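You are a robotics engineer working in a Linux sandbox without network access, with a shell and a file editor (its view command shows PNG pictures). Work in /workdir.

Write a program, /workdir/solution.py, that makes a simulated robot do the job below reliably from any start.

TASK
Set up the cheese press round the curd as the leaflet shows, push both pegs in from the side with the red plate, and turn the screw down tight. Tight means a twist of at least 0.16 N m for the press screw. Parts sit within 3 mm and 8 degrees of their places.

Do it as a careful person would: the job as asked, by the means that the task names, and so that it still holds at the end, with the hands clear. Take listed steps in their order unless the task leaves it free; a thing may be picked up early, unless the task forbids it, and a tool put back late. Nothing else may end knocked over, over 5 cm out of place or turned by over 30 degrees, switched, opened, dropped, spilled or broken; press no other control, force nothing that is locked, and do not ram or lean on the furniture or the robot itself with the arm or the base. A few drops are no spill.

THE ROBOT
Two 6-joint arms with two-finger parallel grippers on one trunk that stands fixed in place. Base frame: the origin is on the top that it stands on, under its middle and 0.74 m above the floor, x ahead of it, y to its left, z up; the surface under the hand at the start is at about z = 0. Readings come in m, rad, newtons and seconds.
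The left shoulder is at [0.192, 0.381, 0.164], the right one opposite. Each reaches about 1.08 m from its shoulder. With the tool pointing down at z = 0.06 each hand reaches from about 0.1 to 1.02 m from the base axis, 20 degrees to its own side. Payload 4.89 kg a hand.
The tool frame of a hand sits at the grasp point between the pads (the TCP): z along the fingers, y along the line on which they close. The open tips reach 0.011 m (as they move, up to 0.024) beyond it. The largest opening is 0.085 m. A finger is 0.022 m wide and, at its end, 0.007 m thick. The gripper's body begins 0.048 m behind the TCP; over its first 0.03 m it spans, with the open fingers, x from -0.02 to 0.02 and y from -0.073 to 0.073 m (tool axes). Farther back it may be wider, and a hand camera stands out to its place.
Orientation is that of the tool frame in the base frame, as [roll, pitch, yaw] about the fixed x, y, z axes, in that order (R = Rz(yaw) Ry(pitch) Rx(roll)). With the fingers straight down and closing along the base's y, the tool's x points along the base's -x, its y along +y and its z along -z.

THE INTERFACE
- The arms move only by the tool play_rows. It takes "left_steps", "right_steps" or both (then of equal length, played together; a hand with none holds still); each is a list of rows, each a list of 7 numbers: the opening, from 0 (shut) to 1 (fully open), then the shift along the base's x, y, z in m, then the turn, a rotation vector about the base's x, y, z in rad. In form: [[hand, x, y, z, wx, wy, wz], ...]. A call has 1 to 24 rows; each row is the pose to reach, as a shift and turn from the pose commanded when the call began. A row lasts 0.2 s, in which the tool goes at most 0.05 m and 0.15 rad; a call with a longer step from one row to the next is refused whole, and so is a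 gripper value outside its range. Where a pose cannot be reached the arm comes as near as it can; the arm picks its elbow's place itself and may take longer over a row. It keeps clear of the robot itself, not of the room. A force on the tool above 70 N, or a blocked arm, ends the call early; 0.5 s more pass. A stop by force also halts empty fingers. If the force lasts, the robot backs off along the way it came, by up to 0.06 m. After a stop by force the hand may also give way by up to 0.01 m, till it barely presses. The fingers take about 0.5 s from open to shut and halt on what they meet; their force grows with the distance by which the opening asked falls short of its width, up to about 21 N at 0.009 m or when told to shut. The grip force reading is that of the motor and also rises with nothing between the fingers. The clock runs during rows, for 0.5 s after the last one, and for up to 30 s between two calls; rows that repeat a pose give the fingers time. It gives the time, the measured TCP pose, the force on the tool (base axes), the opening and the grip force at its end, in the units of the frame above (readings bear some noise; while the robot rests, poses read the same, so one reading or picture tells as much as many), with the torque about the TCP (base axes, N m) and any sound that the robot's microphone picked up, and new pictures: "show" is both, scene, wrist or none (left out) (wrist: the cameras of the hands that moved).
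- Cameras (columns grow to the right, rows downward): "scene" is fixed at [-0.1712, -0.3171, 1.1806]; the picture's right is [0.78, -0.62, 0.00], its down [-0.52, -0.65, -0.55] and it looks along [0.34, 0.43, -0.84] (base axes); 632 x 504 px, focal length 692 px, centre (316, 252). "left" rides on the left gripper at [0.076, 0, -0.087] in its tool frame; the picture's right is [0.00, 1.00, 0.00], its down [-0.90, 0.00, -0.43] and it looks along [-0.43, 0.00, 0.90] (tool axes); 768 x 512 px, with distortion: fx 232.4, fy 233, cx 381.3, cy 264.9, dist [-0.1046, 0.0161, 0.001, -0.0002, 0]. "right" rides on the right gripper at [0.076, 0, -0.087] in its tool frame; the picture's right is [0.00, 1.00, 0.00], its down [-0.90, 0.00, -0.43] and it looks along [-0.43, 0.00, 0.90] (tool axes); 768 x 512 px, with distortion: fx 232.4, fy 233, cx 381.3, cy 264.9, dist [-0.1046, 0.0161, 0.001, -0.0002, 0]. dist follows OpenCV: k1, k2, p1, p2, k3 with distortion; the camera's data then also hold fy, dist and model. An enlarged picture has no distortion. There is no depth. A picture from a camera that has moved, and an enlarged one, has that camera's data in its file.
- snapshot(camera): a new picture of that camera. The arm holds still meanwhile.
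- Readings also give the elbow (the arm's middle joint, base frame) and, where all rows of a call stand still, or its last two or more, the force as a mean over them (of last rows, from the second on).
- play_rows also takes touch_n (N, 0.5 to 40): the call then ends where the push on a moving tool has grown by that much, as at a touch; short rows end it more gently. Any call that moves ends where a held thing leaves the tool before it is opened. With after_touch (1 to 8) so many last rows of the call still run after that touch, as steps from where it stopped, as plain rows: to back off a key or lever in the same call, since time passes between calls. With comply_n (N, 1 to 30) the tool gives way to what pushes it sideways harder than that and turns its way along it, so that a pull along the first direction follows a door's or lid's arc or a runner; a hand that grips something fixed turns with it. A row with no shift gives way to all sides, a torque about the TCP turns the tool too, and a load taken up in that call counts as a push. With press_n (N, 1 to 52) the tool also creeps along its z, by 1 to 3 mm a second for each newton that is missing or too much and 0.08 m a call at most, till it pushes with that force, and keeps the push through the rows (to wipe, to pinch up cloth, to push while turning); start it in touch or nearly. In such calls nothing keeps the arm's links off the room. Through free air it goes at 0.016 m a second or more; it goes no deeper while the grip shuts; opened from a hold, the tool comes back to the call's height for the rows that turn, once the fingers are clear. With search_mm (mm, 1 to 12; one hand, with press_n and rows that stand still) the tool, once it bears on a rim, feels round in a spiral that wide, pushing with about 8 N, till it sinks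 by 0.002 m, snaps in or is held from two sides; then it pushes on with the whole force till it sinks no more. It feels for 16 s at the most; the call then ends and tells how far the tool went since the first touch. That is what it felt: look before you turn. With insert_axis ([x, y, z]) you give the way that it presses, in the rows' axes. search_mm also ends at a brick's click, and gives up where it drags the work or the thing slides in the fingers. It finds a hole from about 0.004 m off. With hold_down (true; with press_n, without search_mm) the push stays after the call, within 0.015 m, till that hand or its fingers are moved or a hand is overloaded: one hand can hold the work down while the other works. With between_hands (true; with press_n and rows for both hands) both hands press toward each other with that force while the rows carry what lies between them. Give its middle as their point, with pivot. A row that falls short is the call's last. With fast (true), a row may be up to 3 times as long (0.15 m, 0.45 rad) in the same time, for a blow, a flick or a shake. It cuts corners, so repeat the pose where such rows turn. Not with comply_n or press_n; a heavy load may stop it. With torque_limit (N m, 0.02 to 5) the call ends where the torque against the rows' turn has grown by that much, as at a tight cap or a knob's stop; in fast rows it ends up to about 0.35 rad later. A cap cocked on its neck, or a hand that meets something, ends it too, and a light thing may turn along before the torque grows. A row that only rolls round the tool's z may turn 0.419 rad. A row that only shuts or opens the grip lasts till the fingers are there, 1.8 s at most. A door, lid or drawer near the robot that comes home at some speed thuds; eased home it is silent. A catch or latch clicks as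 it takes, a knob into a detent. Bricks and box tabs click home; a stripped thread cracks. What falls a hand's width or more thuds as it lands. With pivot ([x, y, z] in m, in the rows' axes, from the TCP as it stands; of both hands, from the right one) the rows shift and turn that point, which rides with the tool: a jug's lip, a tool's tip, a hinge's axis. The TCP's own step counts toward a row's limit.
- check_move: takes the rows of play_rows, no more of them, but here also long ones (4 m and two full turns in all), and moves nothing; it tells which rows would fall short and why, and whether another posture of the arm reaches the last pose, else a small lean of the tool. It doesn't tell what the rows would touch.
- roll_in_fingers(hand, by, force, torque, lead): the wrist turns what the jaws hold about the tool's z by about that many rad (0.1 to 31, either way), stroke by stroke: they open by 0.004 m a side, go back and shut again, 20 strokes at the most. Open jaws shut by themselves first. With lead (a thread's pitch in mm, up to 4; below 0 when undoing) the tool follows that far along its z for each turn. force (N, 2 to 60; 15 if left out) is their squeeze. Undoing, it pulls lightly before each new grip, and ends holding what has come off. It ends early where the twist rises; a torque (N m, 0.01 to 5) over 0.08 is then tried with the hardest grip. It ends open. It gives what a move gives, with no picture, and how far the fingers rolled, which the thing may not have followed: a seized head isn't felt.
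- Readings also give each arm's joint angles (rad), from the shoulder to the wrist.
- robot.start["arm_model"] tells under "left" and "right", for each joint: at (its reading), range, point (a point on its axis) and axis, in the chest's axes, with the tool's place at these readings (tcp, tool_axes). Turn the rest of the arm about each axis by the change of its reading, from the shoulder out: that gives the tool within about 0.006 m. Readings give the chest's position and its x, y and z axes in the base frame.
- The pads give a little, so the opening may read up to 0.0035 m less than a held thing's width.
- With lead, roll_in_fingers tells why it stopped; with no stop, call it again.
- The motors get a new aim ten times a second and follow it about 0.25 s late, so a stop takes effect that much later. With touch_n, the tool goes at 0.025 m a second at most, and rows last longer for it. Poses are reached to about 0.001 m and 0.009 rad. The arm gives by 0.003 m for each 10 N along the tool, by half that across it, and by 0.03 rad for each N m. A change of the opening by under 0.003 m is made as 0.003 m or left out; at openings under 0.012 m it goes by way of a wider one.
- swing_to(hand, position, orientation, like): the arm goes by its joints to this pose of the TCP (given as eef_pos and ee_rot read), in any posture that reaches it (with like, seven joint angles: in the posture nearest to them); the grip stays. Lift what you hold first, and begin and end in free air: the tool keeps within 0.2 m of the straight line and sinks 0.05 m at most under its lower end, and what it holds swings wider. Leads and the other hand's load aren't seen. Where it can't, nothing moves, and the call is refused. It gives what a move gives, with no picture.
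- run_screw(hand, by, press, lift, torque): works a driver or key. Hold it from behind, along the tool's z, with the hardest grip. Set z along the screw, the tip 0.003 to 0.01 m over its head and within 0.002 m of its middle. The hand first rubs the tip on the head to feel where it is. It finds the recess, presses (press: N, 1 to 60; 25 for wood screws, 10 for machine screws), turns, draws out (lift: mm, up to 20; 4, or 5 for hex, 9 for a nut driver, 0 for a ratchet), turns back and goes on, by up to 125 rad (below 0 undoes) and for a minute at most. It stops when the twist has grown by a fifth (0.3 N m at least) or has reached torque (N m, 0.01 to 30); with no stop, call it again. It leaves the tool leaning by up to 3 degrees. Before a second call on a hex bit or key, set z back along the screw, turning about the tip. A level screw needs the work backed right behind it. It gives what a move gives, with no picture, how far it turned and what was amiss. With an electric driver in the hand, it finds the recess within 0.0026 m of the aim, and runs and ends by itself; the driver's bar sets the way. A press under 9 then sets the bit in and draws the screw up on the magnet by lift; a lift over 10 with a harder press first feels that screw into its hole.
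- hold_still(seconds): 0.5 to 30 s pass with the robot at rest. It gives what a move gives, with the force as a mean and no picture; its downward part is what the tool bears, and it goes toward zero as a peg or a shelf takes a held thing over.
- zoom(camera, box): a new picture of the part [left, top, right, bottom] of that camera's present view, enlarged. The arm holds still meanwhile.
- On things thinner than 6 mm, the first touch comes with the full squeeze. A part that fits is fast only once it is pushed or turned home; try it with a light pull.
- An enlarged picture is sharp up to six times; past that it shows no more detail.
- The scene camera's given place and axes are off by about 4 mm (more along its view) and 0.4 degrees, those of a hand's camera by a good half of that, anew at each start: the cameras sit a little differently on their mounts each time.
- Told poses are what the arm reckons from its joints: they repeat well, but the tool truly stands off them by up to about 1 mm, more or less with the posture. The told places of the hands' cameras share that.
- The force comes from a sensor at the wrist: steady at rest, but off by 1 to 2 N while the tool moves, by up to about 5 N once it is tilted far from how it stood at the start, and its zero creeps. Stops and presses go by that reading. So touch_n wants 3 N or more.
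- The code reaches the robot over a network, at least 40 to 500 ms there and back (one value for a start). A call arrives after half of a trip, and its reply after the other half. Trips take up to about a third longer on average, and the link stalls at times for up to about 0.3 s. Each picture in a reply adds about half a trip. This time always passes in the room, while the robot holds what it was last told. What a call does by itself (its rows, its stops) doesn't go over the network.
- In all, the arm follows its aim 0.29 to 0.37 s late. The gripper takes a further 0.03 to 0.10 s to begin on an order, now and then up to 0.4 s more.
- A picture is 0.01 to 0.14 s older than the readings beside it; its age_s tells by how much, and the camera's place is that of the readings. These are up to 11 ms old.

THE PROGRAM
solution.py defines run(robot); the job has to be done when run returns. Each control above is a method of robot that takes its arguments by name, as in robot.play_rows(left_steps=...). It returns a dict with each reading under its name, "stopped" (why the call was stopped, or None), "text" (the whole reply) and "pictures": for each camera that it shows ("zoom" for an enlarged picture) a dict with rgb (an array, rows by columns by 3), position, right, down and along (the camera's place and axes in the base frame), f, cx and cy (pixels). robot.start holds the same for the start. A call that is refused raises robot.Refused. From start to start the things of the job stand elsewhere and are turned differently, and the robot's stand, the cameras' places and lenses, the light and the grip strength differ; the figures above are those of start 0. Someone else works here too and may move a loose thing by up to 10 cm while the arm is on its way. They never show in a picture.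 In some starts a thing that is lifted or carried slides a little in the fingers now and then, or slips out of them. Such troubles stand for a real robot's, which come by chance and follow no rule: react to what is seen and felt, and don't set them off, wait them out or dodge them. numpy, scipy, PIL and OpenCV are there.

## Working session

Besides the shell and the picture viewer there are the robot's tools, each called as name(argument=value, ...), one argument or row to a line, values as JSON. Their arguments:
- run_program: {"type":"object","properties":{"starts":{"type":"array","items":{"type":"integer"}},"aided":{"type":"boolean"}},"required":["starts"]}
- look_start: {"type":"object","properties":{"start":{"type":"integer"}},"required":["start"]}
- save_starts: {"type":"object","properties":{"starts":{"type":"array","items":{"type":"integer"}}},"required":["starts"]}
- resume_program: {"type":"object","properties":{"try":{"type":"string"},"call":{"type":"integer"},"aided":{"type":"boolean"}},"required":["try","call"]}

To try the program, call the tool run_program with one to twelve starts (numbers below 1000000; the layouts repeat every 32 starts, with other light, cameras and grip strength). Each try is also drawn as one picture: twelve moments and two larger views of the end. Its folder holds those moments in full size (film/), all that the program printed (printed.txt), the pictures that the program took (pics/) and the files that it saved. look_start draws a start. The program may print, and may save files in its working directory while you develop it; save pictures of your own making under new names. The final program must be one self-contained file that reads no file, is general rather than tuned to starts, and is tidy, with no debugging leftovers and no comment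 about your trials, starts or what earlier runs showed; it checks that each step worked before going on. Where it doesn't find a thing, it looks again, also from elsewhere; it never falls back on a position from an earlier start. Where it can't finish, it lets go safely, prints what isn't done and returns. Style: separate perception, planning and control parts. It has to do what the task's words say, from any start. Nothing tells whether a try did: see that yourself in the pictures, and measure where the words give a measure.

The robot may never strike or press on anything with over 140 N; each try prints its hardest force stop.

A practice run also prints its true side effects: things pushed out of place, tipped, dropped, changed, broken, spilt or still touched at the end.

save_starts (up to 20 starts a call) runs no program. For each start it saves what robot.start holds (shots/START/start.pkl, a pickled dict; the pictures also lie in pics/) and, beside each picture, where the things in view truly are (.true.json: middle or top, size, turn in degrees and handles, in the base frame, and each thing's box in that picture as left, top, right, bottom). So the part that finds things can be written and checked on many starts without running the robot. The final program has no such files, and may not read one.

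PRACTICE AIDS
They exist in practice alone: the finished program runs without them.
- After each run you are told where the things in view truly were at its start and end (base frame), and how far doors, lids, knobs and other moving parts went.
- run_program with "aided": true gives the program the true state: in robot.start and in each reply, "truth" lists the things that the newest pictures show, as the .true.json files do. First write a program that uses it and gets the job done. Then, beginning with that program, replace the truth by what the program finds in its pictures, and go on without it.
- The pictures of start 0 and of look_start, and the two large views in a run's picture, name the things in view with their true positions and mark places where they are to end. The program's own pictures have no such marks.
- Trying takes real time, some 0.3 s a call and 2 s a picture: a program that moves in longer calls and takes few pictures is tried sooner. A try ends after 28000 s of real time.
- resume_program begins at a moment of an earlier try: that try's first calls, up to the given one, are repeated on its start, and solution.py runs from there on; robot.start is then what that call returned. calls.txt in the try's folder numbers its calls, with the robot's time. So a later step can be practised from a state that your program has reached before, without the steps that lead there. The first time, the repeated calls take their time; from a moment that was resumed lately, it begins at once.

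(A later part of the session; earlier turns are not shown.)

```bash
cd /workdir && cat src/50_kinematics.py src/52_routes.py src/54_grasps.py src/56_transfers.py
```

```text
# ======================================================================================
# Planning: kinematics
# ======================================================================================


class Kinematics:
    """Closed-form kinematics of one arm; the left arm is the mirror image of the right."""

    JOINTS = [0, 1, 3, 4, 5, 6]

    def __init__(self, model, chest):
        point = np.array(model["point"])[self.JOINTS] + chest
        axis = np.array(model["axis"])[self.JOINTS]
        self.mirror = np.array([1.0, np.sign(axis[0, 2]), 1.0])
        self.limits = np.array(model["range"])[self.JOINTS] + [0.04, -0.04]
        self.base = point[0]
        across = axis[1] * self.mirror[1]
        self.shoulder_offset, self.elbow_offset, _, self.wrist_offset = (point[1:5] - self.base) @ across
        self.upper_arm = np.linalg.norm(np.cross(point[2] - point[1], across))
        self.forearm = np.linalg.norm(np.cross(point[3] - point[2], across))
        self.wrist = abs((point[5] - point[4]) @ axis[4])
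        self.hand = abs((np.array(model["tcp"]) + chest - point[4]) @ axis[5])

    def chain(self, q):
        """For rows of joint angles: named points and directions of the arm, and the tool's poses."""
        q = np.atleast_2d(q)
        cos, sin = (lambda a: np.cos(a)[:, None]), (lambda a: np.sin(a)[:, None])
        out, side = cos(q[:, 0]) * X + sin(q[:, 0]) * Y, cos(q[:, 0]) * Y - sin(q[:, 0]) * X
        pitch, lean = q[:, 1] + q[:, 2] - q[:, 3], q[:, 4] - np.pi / 2
        link = cos(pitch) * out - sin(pitch) * Z
        tool_z = -cos(lean) * (sin(pitch) * out + cos(pitch) * Z) - sin(lean) * side
        tool_x = -cos(q[:, 5]) * link - sin(q[:, 5]) * np.cross(tool_z, link)
        elbow = self.upper_arm * (sin(q[:, 1]) * out + cos(q[:, 1]) * Z)
        wrist = elbow + self.forearm * (sin(q[:, 1] + q[:, 2]) * out + cos(q[:, 1] + q[:, 2]) * Z)
        knuckle = wrist + self.wrist_offset * side + self.wrist * link
        side, link, tool_z, tool_x, elbow, wrist, knuckle = (
            v * self.mirror for v in (side, link, tool_z, tool_x, elbow, wrist, knuckle))
        T = np.tile(np.eye(4), (len(q), 1, 1))
        T[:, :3] = np.stack([tool_x, np.cross(tool_z, tool_x), tool_z, self.base + knuckle + self.hand * tool_z], -1)
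        return dict(side=side, link=link, elbow=self.base + elbow, wrist=self.base + wrist,
                    knuckle=self.base + knuckle, tool=T)

    def forward(self, q):
        return self.chain(q)["tool"][0]

    def solve(self, poses):
        """Joint angles, elbow up, for one or more tool poses; NaN where there are none."""
        T = np.reshape(poses, (-1, 4, 4))
        tool_x, tool_z = T[:, :3, 0] * self.mirror, T[:, :3, 2] * self.mirror
        knuckle = (T[:, :3, 3] - self.base) * self.mirror - self.hand * tool_z
        dot = lambda a, b: np.sum(a * b, -1)
        with np.errstate(invalid="ignore", divide="ignore"):
            pan = wrap(np.arctan2(knuckle[:, 1], knuckle[:, 0])
                       - np.arcsin(self.wrist_offset / np.hypot(knuckle[:, 0], knuckle[:, 1])))
            out = np.outer(np.cos(pan), X) + np.outer(np.sin(pan), Y)
            lean = np.arcsin(np.clip(-dot(tool_z, np.cross(Z, out)), -1, 1))
            pitch = np.arctan2(-dot(tool_z, out), -tool_z[:, 2])
            link = np.cos(pitch)[:, None] * out - np.outer(np.sin(pitch), Z)
            wrist = knuckle - self.wrist * link
            roll = np.arctan2(-dot(tool_x, np.cross(tool_z, link)), -dot(tool_x, link))
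        q = self.from_polar(np.column_stack([pan, dot(wrist, out), wrist[:, 2], pitch, lean, roll]))
        return q if np.ndim(poses) == 3 else q[0]

    def to_polar(self, q):
        """A posture as pan, the wrist's reach and height, and the hand's pitch, lean and roll."""
        lengths, angles = np.array([self.upper_arm, self.forearm]), np.array([q[1], q[1] + q[2]])
        return np.array([q[0], lengths @ np.sin(angles), lengths @ np.cos(angles), q[1] + q[2] - q[3],
                         q[4] - np.pi / 2, q[5]])

    def from_polar(self, rows):
        pan, far, high, pitch, lean, roll = rows.T
        with np.errstate(invalid="ignore"):
            elbow = np.arccos((far ** 2 + high ** 2 - self.upper_arm ** 2 - self.forearm ** 2)
                              / (2 * self.upper_arm * self.forearm))
            shoulder = np.arctan2(far, high) - np.arctan2(self.forearm * np.sin(elbow),
                                                          self.upper_arm + self.forearm * np.cos(elbow))
            q = np.column_stack([pan, shoulder, elbow, shoulder + elbow - pitch, lean + np.pi / 2, roll])
            usable = np.all((q > self.limits[:, 0]) & (q < self.limits[:, 1]), 1) & (elbow > 0.3) & (np.abs(lean) < 1.25)
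        q[~usable] = np.nan
        return q

    def sweep(self, a, b):
        """Closely spaced joint angles from one polar posture to another."""
        travel = np.abs(b - a) @ [max(a[1], b[1]) + 0.2, 1, 1, 0.35, 0.35, 0.12]
        return self.from_polar(a + np.linspace(0, 1, int(travel / 0.012) + 2)[:, None] * (b - a))
# ======================================================================================
# Planning: clearance and routes
# ======================================================================================

Load = namedtuple("Load", "thing T")


@lru_cache(None)
def load_spheres(kind):
    points = BODIES[kind].skin(7 * MM)[0]
    points = points[np.linspace(0, len(points) - 1, min(len(points), 140)).astype(int)]
    return np.column_stack([points, np.zeros(len(points)), np.full(len(points), 0.5 * MM)])


class Mover:
    """One arm with a given opening and load, checked against the scene."""

    LINK_SPHERES = (4, 12, 4, 12, 5, 4, 4)
    LINK_MARGINS = np.repeat([0.004, 0.01, 0.012, 0.012, 0.012, 0.012, 0.012], LINK_SPHERES)

    def __init__(self, scene, kinematics, gap, load=None, ignore=(), others=()):
        self.scene, self.kinematics, self.others = scene, kinematics, list(others)
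        self.ignore = set(ignore) | ({load.thing} if load else set())
        self.hand = hand_spheres(round(gap / MM))
        if load:
            carried = load_spheres(load.thing.kind)
            self.hand = np.vstack([self.hand, np.column_stack([apply(load.T, carried[:, :3]), carried[:, 3:]])])

    def spheres(self, q):
        """Centres (pose, sphere, 3), radii and margins of the spheres that stand for arm, hand and load."""
        centres, radii = [], []
        for (start, end, radius), n in zip(arm_capsules(self.kinematics, q), self.LINK_SPHERES):
            centres.append(start[:, None] + np.linspace(0, 1, n)[:, None] * (end - start)[:, None])
            radii += [radius] * n
        tool = self.kinematics.chain(q)["tool"]
        centres.append(np.einsum("nij,sj->nsi", tool[:, :3, :3], self.hand[:, :3]) + tool[:, None, :3, 3])
        return (np.concatenate(centres, 1), np.append(radii, self.hand[:, 3]),
                np.append(self.LINK_MARGINS, self.hand[:, 4]))

    def room(self, q, floor=1.0):
        """For rows of joint angles: the room left beyond the margins; that over the table counts `floor` times."""
        q = np.atleast_2d(q)
        room = np.full(len(q), -1.0)
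        usable = ~np.isnan(q).any(1)
        if not usable.any():
            return room
        centres, radii, margins = self.spheres(q[usable])
        needed = radii + margins
        free = self.scene.distance(centres, needed + 0.03, self.ignore) - needed
        free = np.minimum(free, floor * (centres[..., 2] - needed))
        links = np.cumsum(self.LINK_SPHERES)
        for capsule in self.scene.stand:
            free[:, links[2]:] = np.minimum(free, capsule.depth(centres) - needed - 0.004)[:, links[2]:]
        for capsule in self.others:
            free = np.minimum(free, capsule.depth(centres) - needed - 0.015)
        inner, outer = slice(0, links[1]), slice(links[4], None)
        between = np.linalg.norm(centres[:, outer, None] - centres[:, None, inner][:, :, ::2], axis=-1)
        free[:, outer] = np.minimum(free[:, outer], (between - radii[inner][::2]).min(2) - needed[outer] - 0.004)
        forearm, hand = slice(links[2], links[3]), slice(links[6], None)
        between = np.linalg.norm(centres[:, hand, None] - centres[:, None, forearm][:, :, 3::2], axis=-1)
        free[:, hand] = np.minimum(free[:, hand], between.min(2) - radii[links[2]] - needed[hand])
        room[usable] = free.min(1)
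        return room

    def room_on(self, lines):
        """The least room on each line of tool poses; negative also where a joint would have to jump."""
        q = self.kinematics.solve(lines.reshape(-1, 4, 4)).reshape(*lines.shape[:2], 6)
        room = np.where(np.abs(np.diff(q, axis=1, prepend=q[:, :1])).max((1, 2)) < 0.5, 1.0, -1.0)
        for steps in (q[:, :1], q[:, 1:]):
            live = room >= 0
            if live.any() and steps.shape[1]:
                room[live] = np.minimum(room[live], self.room(steps[live].reshape(-1, 6), 8).reshape(live.sum(), -1).min(1))
        return room

    def route(self, start, goal, spare=(0.02, 0.008, 0.0), thorough=True):
        """Legs (arrays of joint angles) that lead from one posture to another, low and with room to spare."""
        k = self.kinematics
        a, b = k.to_polar(start), k.to_polar(goal)
        end_room = self.room([start, goal])

        def clear(legs, wanted):
            q = np.vstack(legs)
            if np.isnan(q).any():
                return False
            tool = k.chain(q)["tool"][:, :3, 3]
            limit = np.full(len(q), wanted)
            for end, room in zip((0, -1), end_room):
                away = np.linalg.norm(tool - tool[end], axis=1) + 0.1 * np.abs(q - q[end]).max(1)
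                limit = np.minimum(limit, min(room, 0.004) - MM + 0.2 * np.maximum(away - 0.03, 0))
            return all((self.room(q[s]) >= limit[s]).all() for s in (slice(3, None, 6), slice(None)))

        def raised(c, high, far=None):
            c = c.copy()
            c[2] = max(c[2], high)
            c[1] = min(c[1] if far is None else far, np.sqrt(max(0.79 ** 2 - c[2] ** 2, 0)))
            return c

        def candidates():
            yield [a, b]
            heights = min(a[2], b[2]) + np.array([0.04, 0.08, 0.12, 0.16, 0.2, 0.25, 0.3, 0.36])
            for high in heights:
                yield [a, raised(a, high), raised(b, high), b]
            for high, far in itertools.product(heights[1::2], (0.35, 0.5, 0.22)):
                yield [a, raised(a, high), raised(a, high, far), raised(b, high, far), raised(b, high), b]
            rng = np.random.default_rng(0)
            for _ in range(40 * thorough):
                via = raised(a + rng.uniform(-0.2, 1.2, 6) * (b - a), rng.uniform(0.25, 0.5), rng.uniform(0.2, 0.6))
                yield [a, raised(a, a[2] + rng.uniform(0, 0.25)), via, raised(b, b[2] + rng.uniform(0, 0.25)), b]

        for wanted in spare:
            for corners in candidates():
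                legs = [k.sweep(c, d) for c, d in zip(corners, corners[1:]) if np.abs(c - d).max() > 1e-4]
                if not legs or clear(legs, wanted):
                    return legs
        return None
# ======================================================================================
# Planning: grasps
# ======================================================================================

Grasp = namedtuple("Grasp", "T width gap cost")
Grasp.__doc__ = "The tool's pose in the part's frame, the width held, the gap on the way in, and a penalty."


def pinch(tip, approach, closing, width, cost):
    """Grasps with the finger tips at a point, with more or less play; lengths in millimetres."""
    T = frame(MM * np.asarray(tip, float) - finger_reach(width * MM) * approach, approach, np.cross(closing, approach))
    gaps = {min((width + 2 * play) * MM, FULL_GAP): extra for play, extra in ((2, 1.5), (3.5, 0.5), (9, 0.0))}
    return [Grasp(T, width * MM, gap, cost + extra) for gap, extra in gaps.items()]


def leaning(lowest, depth, width, tilts, closing=Y, up=Z, offset=0.0, cost=0.0):
    """Grasps across the line along `up`, leaning from it by the given degrees; the pads stay above `lowest`.

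    A positive lean brings the camera's side of the hand down."""
    across, found = np.cross(closing, up), []
    for tilt in np.radians(tilts):
        approach = np.sin(tilt) * across - np.cos(tilt) * up
        tip = (offset + depth * np.sin(tilt)) * across + (lowest + 11 * abs(np.sin(tilt))) * up
        found += pinch(tip, approach, closing, width, cost + abs(tilt))
    return found


def both_ways(grasps):
    return grasps + [grasp._replace(T=grasp.T @ turn(Z, np.pi)) for grasp in grasps]


def grasp_catalogue(kind):
    slight, wide = (0, -20, 20), (0, -20, 20, -45, 45, -65, 65)
    if kind == "dish":
        wall = unit([0, 7.6, 22])
        return both_ways([grasp for t in np.radians([0, -15, 15, -30, 30]) for grasp in pinch(
            np.array([0, 52.4, 11.5]) + 11 * abs(np.sin(t)) * wall, np.sin(t) * X - np.cos(t) * wall, np.cross(wall, X), 4.7, abs(t))])
    if kind == "drainer":
        return leaning(10, 4, 75.5, (0,)) + leaning(7, 5, 75.5, (-15, 15, -30, 30), cost=0.6)
    if kind == "post":
        return [grasp for closing, tenon, shank in ((Y, 20, 30), (X, 18, 28)) for grasp in
                leaning(153, 18, tenon, slight + (-40, 40), closing)
                + leaning(104, 9, shank, (-45, 45, -60, 60, -80, 80), closing, cost=0.3)
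                + leaning(76, 9, shank, (-60, 60, -80, 80), closing, cost=0.6)]
    if kind == "beam":
        return [grasp for lowest, offset in itertools.product((4, 13), (0, -35, 35)) for grasp in
                leaning(lowest, 8, 36, slight + (-40, 40), offset=offset, cost=abs(offset) / 70 + (lowest - 4) / 20)
                ] + leaning(24.3, 0, 28, (0,), cost=3.0)
    if kind == "peg":
        heads = [grasp for tilt, offset in ((0, 57), (-20, 55.5), (-40, 52), (20, 57), (40, 55)) for grasp in
                 leaning(-5, 5, 15.6, (tilt,), X, Y, offset)]
        return [g._replace(T=g.T @ turn(Z, np.pi)) for g in heads] + [g._replace(cost=g.cost + 0.8) for g in heads]
    if kind == "screw":
        return [grasp for tilt, cost in ((0, 0), (45, 0), (30, 0.3), (60, 0.2), (75, 0.4), (-75, 0.8))
                for approach in [np.sin(np.radians(tilt)) * X - np.cos(np.radians(tilt)) * Z]
                for grasp in pinch(80 * Z + 8 * approach, approach, Y, 51.8, cost)] + both_ways(
                    pinch([7, 0, 50], X, Y, 11.8, 1.0) + pinch([5, 0, 33], X, Y, 11.8, 1.4)
                    + pinch([-12, 0, 80], X, Z, 15, 1.2))
    lowest, depth, width = {"curd": (15.5, 8, 56), "hoop": (24, 12, 66.8), "follower": (13, 8, 22), "block": (5, 8, 39.6)}[kind]
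    return leaning(lowest, depth, width, wide)


@lru_cache(None)
def grasps_for(kind):
    """The grasps in which nothing of the hand but its fingers touches the part, the plainest first."""
    def fits(grasp):
        spheres = hand_spheres(round(grasp.width / MM))
        spheres = spheres[spheres[:, 4] > 2 * MM]
        return (BODIES[kind].depth(apply(grasp.T, spheres[:, :3])) > spheres[:, 3] + 1.5 * MM).all()

    return sorted(filter(fits, grasp_catalogue(kind)), key=lambda grasp: grasp.cost)
# ======================================================================================
# Planning: where the parts go, and which hand takes them there
# ======================================================================================

STANDOFF, LIFT, HOVER = 0.075, 0.06, 0.02

Place = namedtuple("Place", "T way entry play side")
Place.__doc__ = "A part's goal pose, the way it moves into it and from how far, and the room for opening the fingers."

Transfer = namedtuple("Transfer", "cost arm thing grasp tool place parking")

# For each part of the stack: the part that centres it, its height over that part, its entry and its play (mm).
STACK = {"dish": ("base", 36, 9, 3), "drainer": ("dish", 3.8, 9, 1.6), "curd": ("drainer", 5, 18, 4),
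         "hoop": ("drainer", 5, 40, 4), "follower": ("hoop", 36, 20, 4), "block": ("follower", 21.3, 16, 4),
         "screw": ("beam", -16.3, 49, 4)}


def supports_of(scene, kind, side):
    """The parts that settle where a part has to go."""
    if kind == "beam":
        return [scene.fitted("post", s) for s in (-1, 1)]
    if kind == "peg":
        return [scene.fitted("post", side), scene.fitted("beam")]
    return [] if kind in ("dish", "post") else [scene.fitted(STACK[kind][0])]


def place_of(scene, kind, side=0):
    """Where a part belongs in the press as it stands."""
    base, supports = scene.base.T, supports_of(scene, kind, side)
    if kind == "post":
        return Place(base @ shift(side * POST_SPAN, 0, BASE_TOP - POST_FOOT), -Z, 0.028, 8 * MM, side)
    if kind == "beam":
        tops = [apply(post.T, post.body.high[2] * Z) for post in supports]
        middle = np.mean(tops, 0) - (supports[0].body.high[2] - POST_SHOULDER) * Z
        return Place(frame(middle, Z, tops[1] - tops[0]), -Z, 0.052, 6 * MM, side)
    if kind == "peg":
        post, beam = supports
        hole, way = apply(post.T, POST_HOLE * Z), unit(beam.T[:3, 1] * [1, 1, 0])
        to_beam_side = (apply(beam.T, [side * POST_SPAN, -BEAM_SIDE, 0]) - hole) @ way
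        return Place(frame(hole + (to_beam_side + PEG_SHAFT) * way, -way, base[:3, 0]), way, 0.041, 4 * MM, side)
    _, height, entry, play = STACK[kind]
    under = supports[0].T if supports else base
    return Place(frame(apply(under, height * MM * Z), Z, base[:3, 0]), -Z, entry * MM, play * MM, side)


def open_places(scene, kind):
    return [place_of(scene, kind, side) for side in ((-1, 1) if KIT.count(kind) > 1 else (0,)) if not scene.fitted(kind, side)]


def slide(poses, directions, distances):
    """For each pose, the poses shifted along its direction by the distances."""
    moved = np.repeat(poses[:, None], len(distances), 1)
    moved[..., :3, 3] += np.asarray(distances)[:, None] * np.reshape(directions, (-1, 1, 3))
    return moved


def best_tool(kinematics, tools, checks):
    """The cost and index of the best of the tool poses; each check is a mover and the lines it must pass."""
    room = np.where(tools[:, 2, 2] < 0.1, 1.0, -1.0)
    for mover, lines, credit in checks:
        live = room >= 0
        if live.any():
            found = mover.room_on(lines[live])
            room[live] = np.minimum(room[live], np.where(found < 0, found, found + credit))
    q = kinematics.solve(tools)
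    strain = 0.03 * np.abs(q[:, 5]) + 2 * np.maximum(np.abs(q[:, 5]) - 2.6, 0) + np.maximum(0.7 - q[:, 2], 0)
    crowding = 1.5 * (1 - np.clip(room / 0.012, 0, 1)) ** 2
    cost = np.where(room < 0, np.inf, crowding + strain + 0.8 * (1 + tools[:, 2, 2]) + 0.5 * np.abs(tools[:, 2, 1]))
    return cost.min(), int(np.argmin(cost))


def best_pick(arm, thing, grasp):
    """The cost of the best way for an arm to take a thing with a grasp, and the tool's pose for it."""
    T = thing.T
    if thing.kind not in FOLDS and abs(T[2, 2]) < 0.9:
        T = frame(T[:3, 3], T[:3, 2], Z)
    tools = T @ symmetries(thing.kind) @ grasp.T
    tools = tools[(tools[:, 2, 2] < -0.35) & (np.abs(tools[:, 2, 1]) < 0.4)]
    if not len(tools):
        return np.inf, None
    cost, best = best_tool(arm.kinematics, tools, [
        (arm.mover(grasp.gap, None, [thing]), slide(tools, -tools[:, :3, 2], np.linspace(0, STANDOFF, 7)), 0),
        (arm.mover(grasp.width, None, [thing]), tools[:, None], 0),
        (arm.mover(grasp.width, Load(thing, inverse(grasp.T))), slide(tools, Z, np.linspace(LIFT, 0.025, 4)), 0.004)])
    return cost, tools[best]


def best_place(arm, load, width, place):
    """The cost of the best way to bring a load to its place, and the turn of the part's own that goes with it."""
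    turns = symmetries(load.thing.kind)
    tools = place.T @ turns @ inverse(load.T)
    opened = arm.mover(min(width + 2 * place.play, FULL_GAP), None, [load.thing])
    cost, best = best_tool(arm.kinematics, tools, [
        (opened, slide(tools, -tools[:, :3, 2], np.linspace(0, STANDOFF, 6)), 0),
        (arm.mover(width, None, [load.thing]), slide(tools, -place.way, np.linspace(0, place.entry, 5)), 0),
        (arm.mover(width, load), slide(tools, -place.way, [place.entry + HOVER]), 0.004)])
    return cost, turns[best]


def plan_transfer(arms, things, places, failed=()):
    """The best way of taking one of the things to one of the places, or None; `failed` ones cost more."""
    best = None
    for grasp in grasps_for(things[0].kind):
        if best and grasp.cost > best.cost - 0.6:
            break
        for arm, thing in itertools.product(arms, things):
            cost, tool = best_pick(arm, thing, grasp)
            cost += grasp.cost + 0.7 * sum(t.arm is arm and t.thing is thing and t.grasp is grasp for t in failed)
            for place in places:
                if cost < (best.cost if best else np.inf):
                    far = distance(tool, place.T) + np.linalg.norm(place.T[:2, 3] - arm.kinematics.base[:2])
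                    total = cost + 0.3 * far + best_place(arm, Load(thing, inverse(grasp.T)), grasp.width, place)[0]
                    if total < (best.cost if best else np.inf):
                        best = Transfer(total, arm, thing, grasp, tool, place, arm.other.planned_parking)
    return best


def table_places(scene, thing, near):
    """Places on the bare table where a thing could be set down, the roomiest and nearest first."""
    spots = np.array(list(itertools.product(np.arange(0.1, 0.52, 0.02), np.arange(-0.5, scene.left_edge - 0.08, 0.02), [0.01])))
    room = np.min([scene.distance(spots, 0.25, [thing])] + [capsule.depth(spots) - 0.03 for capsule in scene.stand], 0)
    merit = np.minimum(room, thing.body.radius + 0.06) - 0.1 * np.linalg.norm(spots - near, axis=1)
    for _ in range(6):
        spot = spots[np.argmax(merit)]
        merit[np.linalg.norm(spots - spot, axis=1) < 0.09] = -1
        for rest in rests_of(thing.kind):
            for yaw in np.arange(1 if abs(rest[2, 2]) > 0.99 and thing.kind not in FOLDS else 8) * 3 * np.pi / 4:
                T = shift(*spot[:2], 0) @ turn(Z, yaw) @ rest
                if scene.distance(apply(T, skin_of(thing.kind)[0][::5]), 0.03, [thing]).min() > 0.015:
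                    yield Place(T, -Z, 0.006, 6 * MM, None)


@contextmanager
def imagined(thing, T):
    """Within this, a thing is taken to be somewhere else, or nowhere."""
    true, thing.T = thing.T, T
    try:
        yield
    finally:
        thing.T = true


def can_pick(arms, thing):
    return any(np.isfinite(best_pick(arm, thing, grasp)[0]) for grasp in grasps_for(thing.kind) for arm in arms)


def plan_staging(arms, scene, thing, helps, failed):
    """A transfer of a thing to a spot on the table such that `helps()` is then true, or None."""
    if can_pick(arms, thing):
        for spot in table_places(scene, thing, (thing.middle + scene.base.middle) / 2 * [1, 1, 0]):
            transfer = plan_transfer(arms, [thing], [spot], failed)
            if transfer:
                with imagined(thing, spot.T):
                    if helps():
                        return transfer
    return None


def plan_step(rig, kind, failed):
    """The next transfer towards fitting a part of this kind: into the press, to a handier spot, or of what is in its way."""
    scene, arms = rig.scene, rig.arms
    loose = [part for part in scene.parts[1:] if part.T is not None and not part.fitted]
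    things, places = [part for part in loose if part.kind == kind], open_places(scene, kind)

    def direct():
        return plan_transfer(arms, things, places, failed)

    def staged():
        return next(filter(None, (plan_staging(arms, scene, thing, direct, failed) for thing in things)), None)

    def cleared():
        def free():
            return any(can_pick(arms, thing) for thing in things)

        for blocker in sorted((part for part in loose if part not in things), key=lambda part: distance(part.T, things[0].T)):
            with imagined(blocker, None):
                blocks = free()
            transfer = blocks and plan_staging(arms, scene, blocker, free, failed)
            if transfer:
                return transfer
        return None

    options = []
    for extra, plan in ((0.0, direct), (3.5, staged), (7.0, cleared)):
        for further, pans in ((0.0, Arm.PARKING), (2.5, Arm.PARKING_FAR_OUT)):
            if things and all(cost > extra + further + 1 for cost, _ in options):
                with rig.arms_parked(pans):
                    transfer = plan()
                options += [(transfer.cost + extra + further, transfer)] if transfer else []
    return min(options, key=lambda option: option[0])[1] if options else None
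```

```bash
cd /workdir && cat src/60_arm.py dev/offline.py dev/devkit.py dev/surv.py dev/plan_test.py dev/why.py dev/build.py dev/draw.py dev/mont.py dev/truth.py
```

```text
# ======================================================================================
# Control: the arms
# ======================================================================================


class Trouble(Exception):
    """A step did not go as planned; `where` is the spot that wants a new look."""

    def __init__(self, what, where=None):
        super().__init__(what)
        self.where = where


class Arm:
    """One arm with its gripper and camera. `aim` is the pose that its last command leads to."""

    # Angles of the first joint that take the arm out of the other one's way, the best first.
    PARKING = (-1.0, -1.3, -0.7, -0.4, -0.1, 0.2, 0.6)
    PARKING_FAR_OUT = (-1.9, -1.6, -1.3, 0.3, 0.6)

    def __init__(self, rig, name):
        self.rig, self.name = rig, name
        self.kinematics = Kinematics(rig.state["arm_model"][name], rig.state["chest position"])
        self.camera = Camera()
        self.whole_picture = rig.robot.zoom(camera=name, box=[0, 0, *rig.picture_size(name)])["pictures"]["zoom"]
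        self.camera.learn_table(self.whole_picture["rgb"])
        self.aim, self.opening, self.load = self.tool, FULL_GAP, None
        self.planned_parking = None

    def reading(self, what):
        return np.array(self.rig.state[f"{self.name}_{what}"], float)

    @property
    def tool(self):
        return pose(Rotation.from_euler("xyz", self.reading("ee_rot")).as_matrix(), self.reading("eef_pos"))

    @property
    def joints(self):
        limits = self.kinematics.limits
        return np.clip(self.reading("joint angles")[Kinematics.JOINTS], limits[:, 0] + 1e-3, limits[:, 1] - 1e-3)

    @property
    def gap(self):
        return float(self.reading("finger_gap"))

    @property
    def other(self):
        return next(arm for arm in self.rig.arms if arm is not self)

    def capsules(self, q=None):
        """The links and the hand's bulk as capsules."""
        q = self.joints if q is None else q
        T = self.kinematics.forward(q)
        hand = [((0, 0, -0.15), (0, 0, -0.1), 0.043), ((0, -0.045, -0.07), (0, 0.045, -0.07), 0.03),
                ((0, -0.04, -0.01), (0, 0.04, -0.01), 0.03), ((-0.04, 0, -0.1), (0.085, 0, -0.1), 0.028)]
        return ([Capsule(*c) for c in arm_capsules(self.kinematics, q)]
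                + [Capsule(apply(T, a), apply(T, b), r) for a, b, r in hand])

    def mover(self, gap, load, ignore=()):
        """This arm in the scene, with the other one where it stands or is about to be parked."""
        return Mover(self.rig.scene, self.kinematics, gap, load, ignore, self.other.capsules(self.other.planned_parking))

    def play(self, poses, **options):
        """One call through these poses; gives why it stopped, or None."""
        rows = [[min(max(self.opening / FULL_GAP, 0.0), 1.0), *(T[:3, 3] - self.aim[:3, 3]), *rotvec_between(self.aim, T)]
                for T in poses]
        settles = len(poses) > 1 and poses[-1] is poses[-2] and distance(self.aim, poses[-1]) > 1.5 * MM
        stopped = self.rig.call("play_rows", **{f"{self.name}_steps": np.array(rows).tolist()}, **options)["stopped"]
        self.aim = self.tool if stopped or "press_n" in options else blend(poses[-1], self.tool, 0.6 * settles)
        return stopped

    def follow(self, legs, speed=1.0, **options):
        """Goes along legs of closely spaced poses, pausing at their ends; tells whether a touch ended it."""
        rows, last = [], self.aim
        for leg in legs:
            poses = [T for A, B in zip([last] + list(leg), leg) for T in line(A, B, 0.005 * speed, 0.02 * speed)]
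            for T, after in zip(poses, poses[1:]):
                if (distance(last, after) > 0.044 * speed
                        or np.linalg.norm(rotvec_between(last, after)) > 0.135 * min(2 * speed, 1)):
                    rows.append(T)
                    last = T
            last = poses[-1]
            rows += [last, last]
        while rows:
            count = next(n for n in range(min(len(rows), 24), 0, -1)
                         if all(np.linalg.norm(rotvec_between(self.aim, T)) < 2.8 for T in rows[:n]))
            stopped = self.play(rows[:count], **options)
            rows = rows[count:]
            if stopped and "left the tool" in stopped and self.load:
                raise self.lost()
            if stopped and "as much as was asked" in stopped:
                return True
            if stopped:
                raise Trouble(f"the {self.name} arm was stopped: {stopped}", self.tool[:3, 3])
        return False

    def go(self, T, speed=1.0, **options):
        return self.follow([[T]], speed, **options)

    def lost(self):
        """Notes that the load has left the hand."""
        thing, where = self.load.thing, apply(self.tool @ self.load.T, self.load.thing.body.middle)
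        thing.held, self.load = False, None
        return Trouble(f"the {thing.kind} slipped out of the {self.name} hand", where)

    def grip(self, opening):
        self.opening = opening
        self.play([self.aim] * 3)

    def route_to(self, T):
        q, mover = self.kinematics.solve(T), self.mover(self.gap, self.load)
        return mover.route(self.joints, q) if mover.room(q)[0] > -2 * MM else None

    def travel(self, T, speed=1.0):
        """Goes to a pose by a free route; tells whether there was one."""
        legs = self.route_to(T)
        if legs is not None:
            legs = [list(self.kinematics.chain(leg)["tool"][1:]) for leg in legs] or [[T]]
            self.follow(legs[:-1] + [legs[-1][:-1] + [T]], speed)
        return legs is not None

    def parking(self, pans=PARKING):
        """The best posture out of the way that this arm can get to."""
        mover = Mover(self.rig.scene, self.kinematics, self.gap, self.load)
        for pan, (far, high) in itertools.product(pans, ((0.33, 0.42), (0.2, 0.45))):
            q = self.kinematics.from_polar(np.array([[pan, far, high, 0, 0, 0]]))[0]
            if mover.room(q)[0] > 0 and mover.route(self.joints, q, (0.0,), thorough=False) is not None:
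                return q
        return self.joints

    def park(self, q=None):
        """Makes way for the other arm; tells whether it could."""
        q = self.parking() if q is None else q
        return np.abs(q - self.joints).max() < 0.03 or self.travel(self.kinematics.forward(q))

    def view(self, picture):
        screens = [(capsule, np.eye(4)) for capsule in self.rig.scene.stand]
        for arm in self.rig.arms:
            capsules = arm.capsules()
            screens += [(capsule, np.eye(4)) for capsule in (capsules[:4] if arm is self else capsules[:8] + capsules[10:])]
            screens.append((gripper_body(round(arm.gap / MM)), arm.tool))
        return View(picture, self.camera, self.tool @ CAMERA_MOUNT, {arm.name: arm.tool for arm in self.rig.arms}, screens)

    def look(self, points=None, margin=0.008):
        """A view from the hand's camera: enlarged round the points, or else of all that lies clear of the fingers."""
        whole = self.view(self.whole_picture)
        low, high = whole.size * [0.125, 0], whole.size * [0.875, 0.75]
        if points is not None:
            pixels = whole.project(np.vstack([points + s * margin * axis for axis in np.eye(3) for s in (-1, 1)]))
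            low, high = np.clip([pixels.min(0), pixels.max(0)], 0, whole.size)
        half = whole.size * np.clip(((high - low) / whole.size).max(), 1 / 6, 1) / 2
        middle = np.clip((low + high) / 2, half, whole.size - half)
        box = [int(round(v)) for v in (*(middle - half), *(middle + half))]
        picture = self.rig.robot.zoom(camera=self.name, box=box)["pictures"]["zoom"]
        if points is None:
            self.camera.learn_table(picture["rgb"])
        return self.view(picture)


class Rig:
    """The robot: its latest readings, both arms and the scene before it."""

    def __init__(self, robot):
        self.robot, self.state = robot, dict(robot.start)
        self.arms = [Arm(self, name) for name in ("left", "right")]
        self.scene = Scene([arm.kinematics.base for arm in self.arms])

    def picture_size(self, camera):
        picture = self.robot.start["pictures"].get(camera) or self.robot.snapshot(camera=camera)["pictures"][camera]
        return picture["rgb"].shape[1::-1]

    def call(self, control, **arguments):
        try:
            reply = getattr(self.robot, control)(**arguments)
        except self.robot.Refused as refusal:
            raise Trouble(f"a move was refused: {refusal}") from refusal
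        self.state.update(reply)
        return reply

    @contextmanager
    def arms_parked(self, pans):
        """Within this, each arm is planned as if the other one had made way."""
        for arm, q in [(arm, arm.parking(pans)) for arm in self.arms]:
            arm.planned_parking = q
        try:
            yield
        finally:
            for arm in self.arms:
                arm.planned_parking = None
import sys,pickle,collections,time,types,os; sys.path.insert(0,'/workdir/dev')
from load import load; load(globals())
exec(open('/workdir/dev/devkit.py').read())
from mont import mont
from truth import truth as truth_of
class FakeRobot:
    class Refused(Exception): pass
    def __init__(self,s): self.start=pickle.load(open(f'/workdir/shots/{s}/start.pkl','rb'))
    def zoom(self,camera,box): return dict(pictures=dict(zoom=dict(rgb=self.start['pictures'][camera]['rgb'],f=194.6,cx=381.15,cy=265.4)))
def rig_of(s):
    rig=Rig(FakeRobot(s)); S=rig.scene
    if os.path.exists(f'/workdir/viz/found{s}.pkl'):
        for kind,T,sc in pickle.load(open(f'/workdir/viz/found{s}.pkl','rb'))[0]:
            next(t for t in S.parts+S.bystanders if t.kind==kind and t.T is None).T=T
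    fill_from_truth(S,truth_of(s)); return rig
# ---- development helpers (not part of the final program)
import pickle, sys, time
sys.path.insert(0,'/workdir/dev')
exec(open('/workdir/dev/draw.py').read())
NAMES={'cheese press base':'base','whey dish':'dish','drainer':'drainer','round curd':'curd','mould hoop':'hoop','follower':'follower','pressure block':'block','press post':'post','cross beam':'beam','locking peg':'peg','press screw':'screw'}
ALL={**NAMES,'leaflet':'leaflet','post holder':'holder','peg rest':'rest','curd saucer':'saucer'}
def truth_pose(t):
    kind=ALL[t['name']]; b=BODIES[kind]; yaw=np.radians(t['yaw']); tilt=np.radians(t['tilt'])
    if kind=='peg': R=turn(Z,yaw)@turn(X,np.radians(84.6))
    elif kind=='screw' and tilt>1: R=turn(Z,yaw)@turn(X,tilt)
    else: R=turn(Z,yaw)
    T=shift(t['centre'])@R@shift(-b.middle)
    return shift(-lowest_point(kind,T)*Z)@T
def fill_from_truth(scene,truth):
    shape=np.round((scene.HIGH-scene.LOW)/scene.CELL).astype(int)[:2]
    H=np.zeros(shape); gx,gy=np.meshgrid(*[scene.LOW[i]+np.arange(shape[i])*scene.CELL for i in (0,1)],indexing='ij')
    for t in truth:
        if t['name'] in ALL:
            k=ALL[t['name']]; th=[x for x in scene.parts+scene.bystanders if x.kind==k]
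            if not any(x.T is not None and np.linalg.norm(x.middle-t['centre'])<0.03 for x in th):
                for x in th:
                    if x.T is None: x.T=truth_pose(t); break
        else:
            p=apply(inverse(shift(t['centre'])@turn(Z,np.radians(t['yaw']))),np.stack([gx,gy,0*gx],-1)); s=t['size']
            m=(np.abs(p[...,0])<s[0]/2)&(np.abs(p[...,1])<s[1]/2)
            H=np.where(m,np.maximum(H,t['foot_top_z'][1]),H)
    scene.set_clutter(H); scene.left_edge=max(0.475,scene.base.T[1,3]+0.5)
def fmt(T): return f"{np.round(T[:3,3]*1000,1)} z{np.round(T[:3,2],3)} yaw {np.degrees(np.arctan2(T[1,0],T[0,0])):.1f}"
exec(open('/workdir/dev/offline.py').read())
SURV=(1,2,4,6,7,9,12,15,16,17,18,19)
def survey_of(s,run=None):
    out,tr=pickle.load(open(f'/workdir/runs/{run or "022_start%d"%s}/survey.pkl','rb')); rig=Rig(FakeRobot(s%32 if s%32<20 else 0)); views=[]
    for o in out:
        rig.state=o['state']; arm=[a for a in rig.arms if a.name==o['arm']][0]
        arm.camera.learn_table(o['picture']['rgb']); views.append(arm.view(o['picture']))
    T=[]
    for t in tr+(truth_of(s%32) if s%32<20 else []):
        if not any(u['name']==t['name'] and np.linalg.norm(np.subtract(u['centre'],t['centre']))<0.01 for u in T): T.append(t)
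    return rig,views,T
exec(open('/workdir/dev/offline.py').read())
def setq(arm,q):
    a=np.array(arm.rig.state[arm.name+'_joint angles'],float); a[Kinematics.JOINTS]=q; arm.rig.state[arm.name+'_joint angles']=a
for s in map(int,sys.argv[1:]):
    rig=rig_of(s); S=rig.scene; out=[]; t0=time.time()
    for arm in rig.arms: setq(arm,arm.parking())
    for kind in KIT[1:]:
      for k in range(4):
        t1=time.time(); P=plan_step(rig,kind,[]); dt=time.time()-t1
        if P is None:
            th=[t for t in S.parts if t.kind==kind and not t.fitted][0]; out.append(f'[{kind} {"FAIL" if th.T is not None else "unseen"} {dt:.0f}s]'); pl=open_places(S,kind)[0]
        else:
            th,pl=P.thing,P.place
            if P.cost>2.2 or pl.side is None or P.parking[0]<-1.4: out.append(f'{th.kind}{"(stage)" if pl.side is None else ""}:{P.arm.name[0]}{P.cost:.1f}/g{P.grasp.cost:.1f}/t{np.degrees(np.arccos(-P.tool[2,2])):.0f}/p{P.parking[0]:.1f}/{dt:.0f}s')
        th.T=pl.T
        if pl.side is not None: th.fitted=True; th.side=pl.side; break
    print(s,'%.0fs'%(time.time()-t0),*out,flush=True)
exec(open('/workdir/dev/offline.py').read())
def setq(arm,q):
    a=np.array(arm.rig.state[arm.name+'_joint angles'],float); a[Kinematics.JOINTS]=q; arm.rig.state[arm.name+'_joint angles']=a
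def draw_top(S,c,r=0.17,px=420):
    im=np.full((px,px,3),255,np.uint8); P=lambda p:((np.asarray(p)[...,:2]-c[:2])/r*px/2+px/2)[...,::-1].astype(np.int32)
    if S.clutter is not None:
        g=np.stack(np.meshgrid(np.linspace(-r,r,px)+c[0],np.linspace(-r,r,px)+c[1],[0.004],indexing='ij'),-1).reshape(-1,3)
        im[(ndimage.map_coordinates(S.clutter,((g-S.LOW)/S.CELL).T,order=1,mode='nearest')<0).reshape(px,px)]=(200,230,200)
    for t in S.known():
        for so in t.body.solids: cv2.polylines(im,[cv2.convexHull(P(apply(t.T,so.hull)))],True,(0,0,0),1)
        cv2.putText(im,t.kind,tuple(map(int,P(t.middle))),0,0.4,(255,0,0))
    for b in ((0.06,0.42),(0.06,-0.42)): cv2.circle(im,tuple(map(int,P(b))),int(0.078/r*px/2),(0,0,255))
    return im
def blame(m,T):
    q=m.kinematics.solve(T[None])
    if np.isnan(q).any(): return -1,'ik'
    c,r,mg=m.spheres(q); room=m.room(q,8)[0]; need=r+mg; best=(9,'')
    for t in m.scene.known(m.ignore):
        d=t.body.depth(apply(inverse(t.T),c[0]))-need; i=np.argmin(d); best=min(best,(d[i],f'{t.kind}#{i-45}r{r[i]*1000:.0f}'))
    d=8*(c[0,:,2]-need); i=np.argmin(d); best=min(best,(d[i],f'floor#{i-45}'))
    return room,(best[1] if abs(best[0]-room)<1e-3 else 'robot/clutter')
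if __name__=='__main__':
  ims=[]
  for spec in sys.argv[1:]:
    s,want=spec.split(','); rig=rig_of(int(s)); S=rig.scene
    for arm in rig.arms: setq(arm,arm.parking())
    for kind in KIT[1:]:
        things=[t for t in S.parts if t.kind==kind and not t.fitted and t.T is not None]; places=open_places(S,kind)
        if kind==want:
            for th in things:
                if plan_transfer(rig.arms,[th],places): continue
                res=[]
                for arm in rig.arms:
                    for g in grasps_for(kind):
                        T=th.T
                        if kind not in FOLDS and abs(T[2,2])<0.9: T=frame(T[:3,3],T[:3,2],Z)
                        tools=T@symmetries(kind)@g.T; tools=tools[(tools[:,2,2]<-0.35)&(np.abs(tools[:,2,1])<0.4)]
                        for tl in tools:
                            m=arm.mover(g.gap,None,[th]); w=min([blame(m,tl@shift(0,0,-b)) for b in (0,0.03,0.075)]+[blame(arm.mover(g.width,None,[th]),tl)])
                            res.append((round(w[0]*1000,1),w[1],arm.name,round(g.cost,2)))
                print(s,kind,np.round(th.middle,3),*sorted(res,reverse=True)[:5]); ims.append(draw_top(S,th.middle))
            break
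        th=things[0]; th.T=places[0].T; th.fitted=True; th.side=places[0].side
  mont(ims,'/workdir/viz/a.png',4,1)
import glob,sys
parts=[open(f).read().strip('\n') for f in sorted(glob.glob('/workdir/src/*.py'))]
src='\n\n\n'.join(parts)+'\n'
for extra in sys.argv[1:]:
    src+='\n\n'+open(extra).read()
open('/workdir/solution.py','w').write(src)
print(src.count('\n'),'lines')
def overlay(view,things,screens=(),crop=True,size=None,col=(0,255,0),pad=15):
    im=view.rgb[...,::-1].copy(); allp=[]
    for body,T in things:
        o=body.outline(apply(inverse(T),view.eye)); p=apply(T,o.point); n=o.normal@T[:3,:3].T
        k=~hidden(p+0.3*MM*n,view.eye,list(things)+list(screens)+view.screens)
        allp.append((view.project(p[k]),o.weight[k]))
    uv=np.vstack([a for a,w in allp]); w=np.concatenate([w for a,w in allp]); ok=view.shows(uv,0); uv=uv[ok]; w=w[ok]
    lo=np.zeros(2,int); s=1
    if crop and len(uv):
        lo=np.maximum(uv.min(0)-pad,0).astype(int); hi=np.minimum(uv.max(0)+pad,view.size).astype(int)
        im=im[lo[1]:hi[1],lo[0]:hi[0]]
    if size:
        s=min(size[0]/im.shape[1],size[1]/im.shape[0]); im=cv2.resize(im,None,fx=s,fy=s,interpolation=cv2.INTER_CUBIC if s>1 else cv2.INTER_AREA)
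    for (u,v),ww in zip((uv-lo+0.5)*s-0.5,w):
        if ww>0.1: cv2.circle(im,(int(round(u*16)),int(round(v*16))),14,col if ww>0.8 else (255,0,255),-1,cv2.LINE_AA,4)
    return im
import sys, cv2, numpy as np
def mont(files, out, cols=3, scale=1.0):
    ims=[cv2.imread(f) if isinstance(f,str) else f for f in files]
    h=max(i.shape[0] for i in ims); w=max(i.shape[1] for i in ims)
    rows=(len(ims)+cols-1)//cols
    M=np.zeros((rows*h,cols*w,3),np.uint8)
    for k,i in enumerate(ims):
        M[(k//cols)*h:(k//cols)*h+i.shape[0],(k%cols)*w:(k%cols)*w+i.shape[1]]=i
    if scale!=1: M=cv2.resize(M,None,fx=scale,fy=scale,interpolation=cv2.INTER_AREA)
    cv2.imwrite(out,M)
if __name__=='__main__':
    mont(sys.argv[4:],sys.argv[1],int(sys.argv[2]),float(sys.argv[3]))
import json,pickle
def truth(s):
    T={}
    for c in ('scene','left','right'):
        for t in json.load(open(f'/workdir/shots/{s}/pics/000_{c}.true.json'))['things']:
            T[(t['name'],tuple(t['centre']))]=t
    return list(T.values())
if __name__=='__main__':
  import collections
  D=collections.defaultdict(list)
  for s in range(20):
    for t in truth(s): D[t['name']].append((s,t))
  for n,l in D.items():
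    print(n, set(tuple(t['size']) for s,t in l))
    print('   '+' | '.join(f"{s}: {t['centre'][0]:.2f},{t['centre'][1]:.2f} {t['yaw']:.0f}"+(f" T{t['tilt']}" if t['tilt'] not in (0,13,77,78) or (t['tilt']==0 and n in('press screw','locking peg')) else '') for s,t in l))
```

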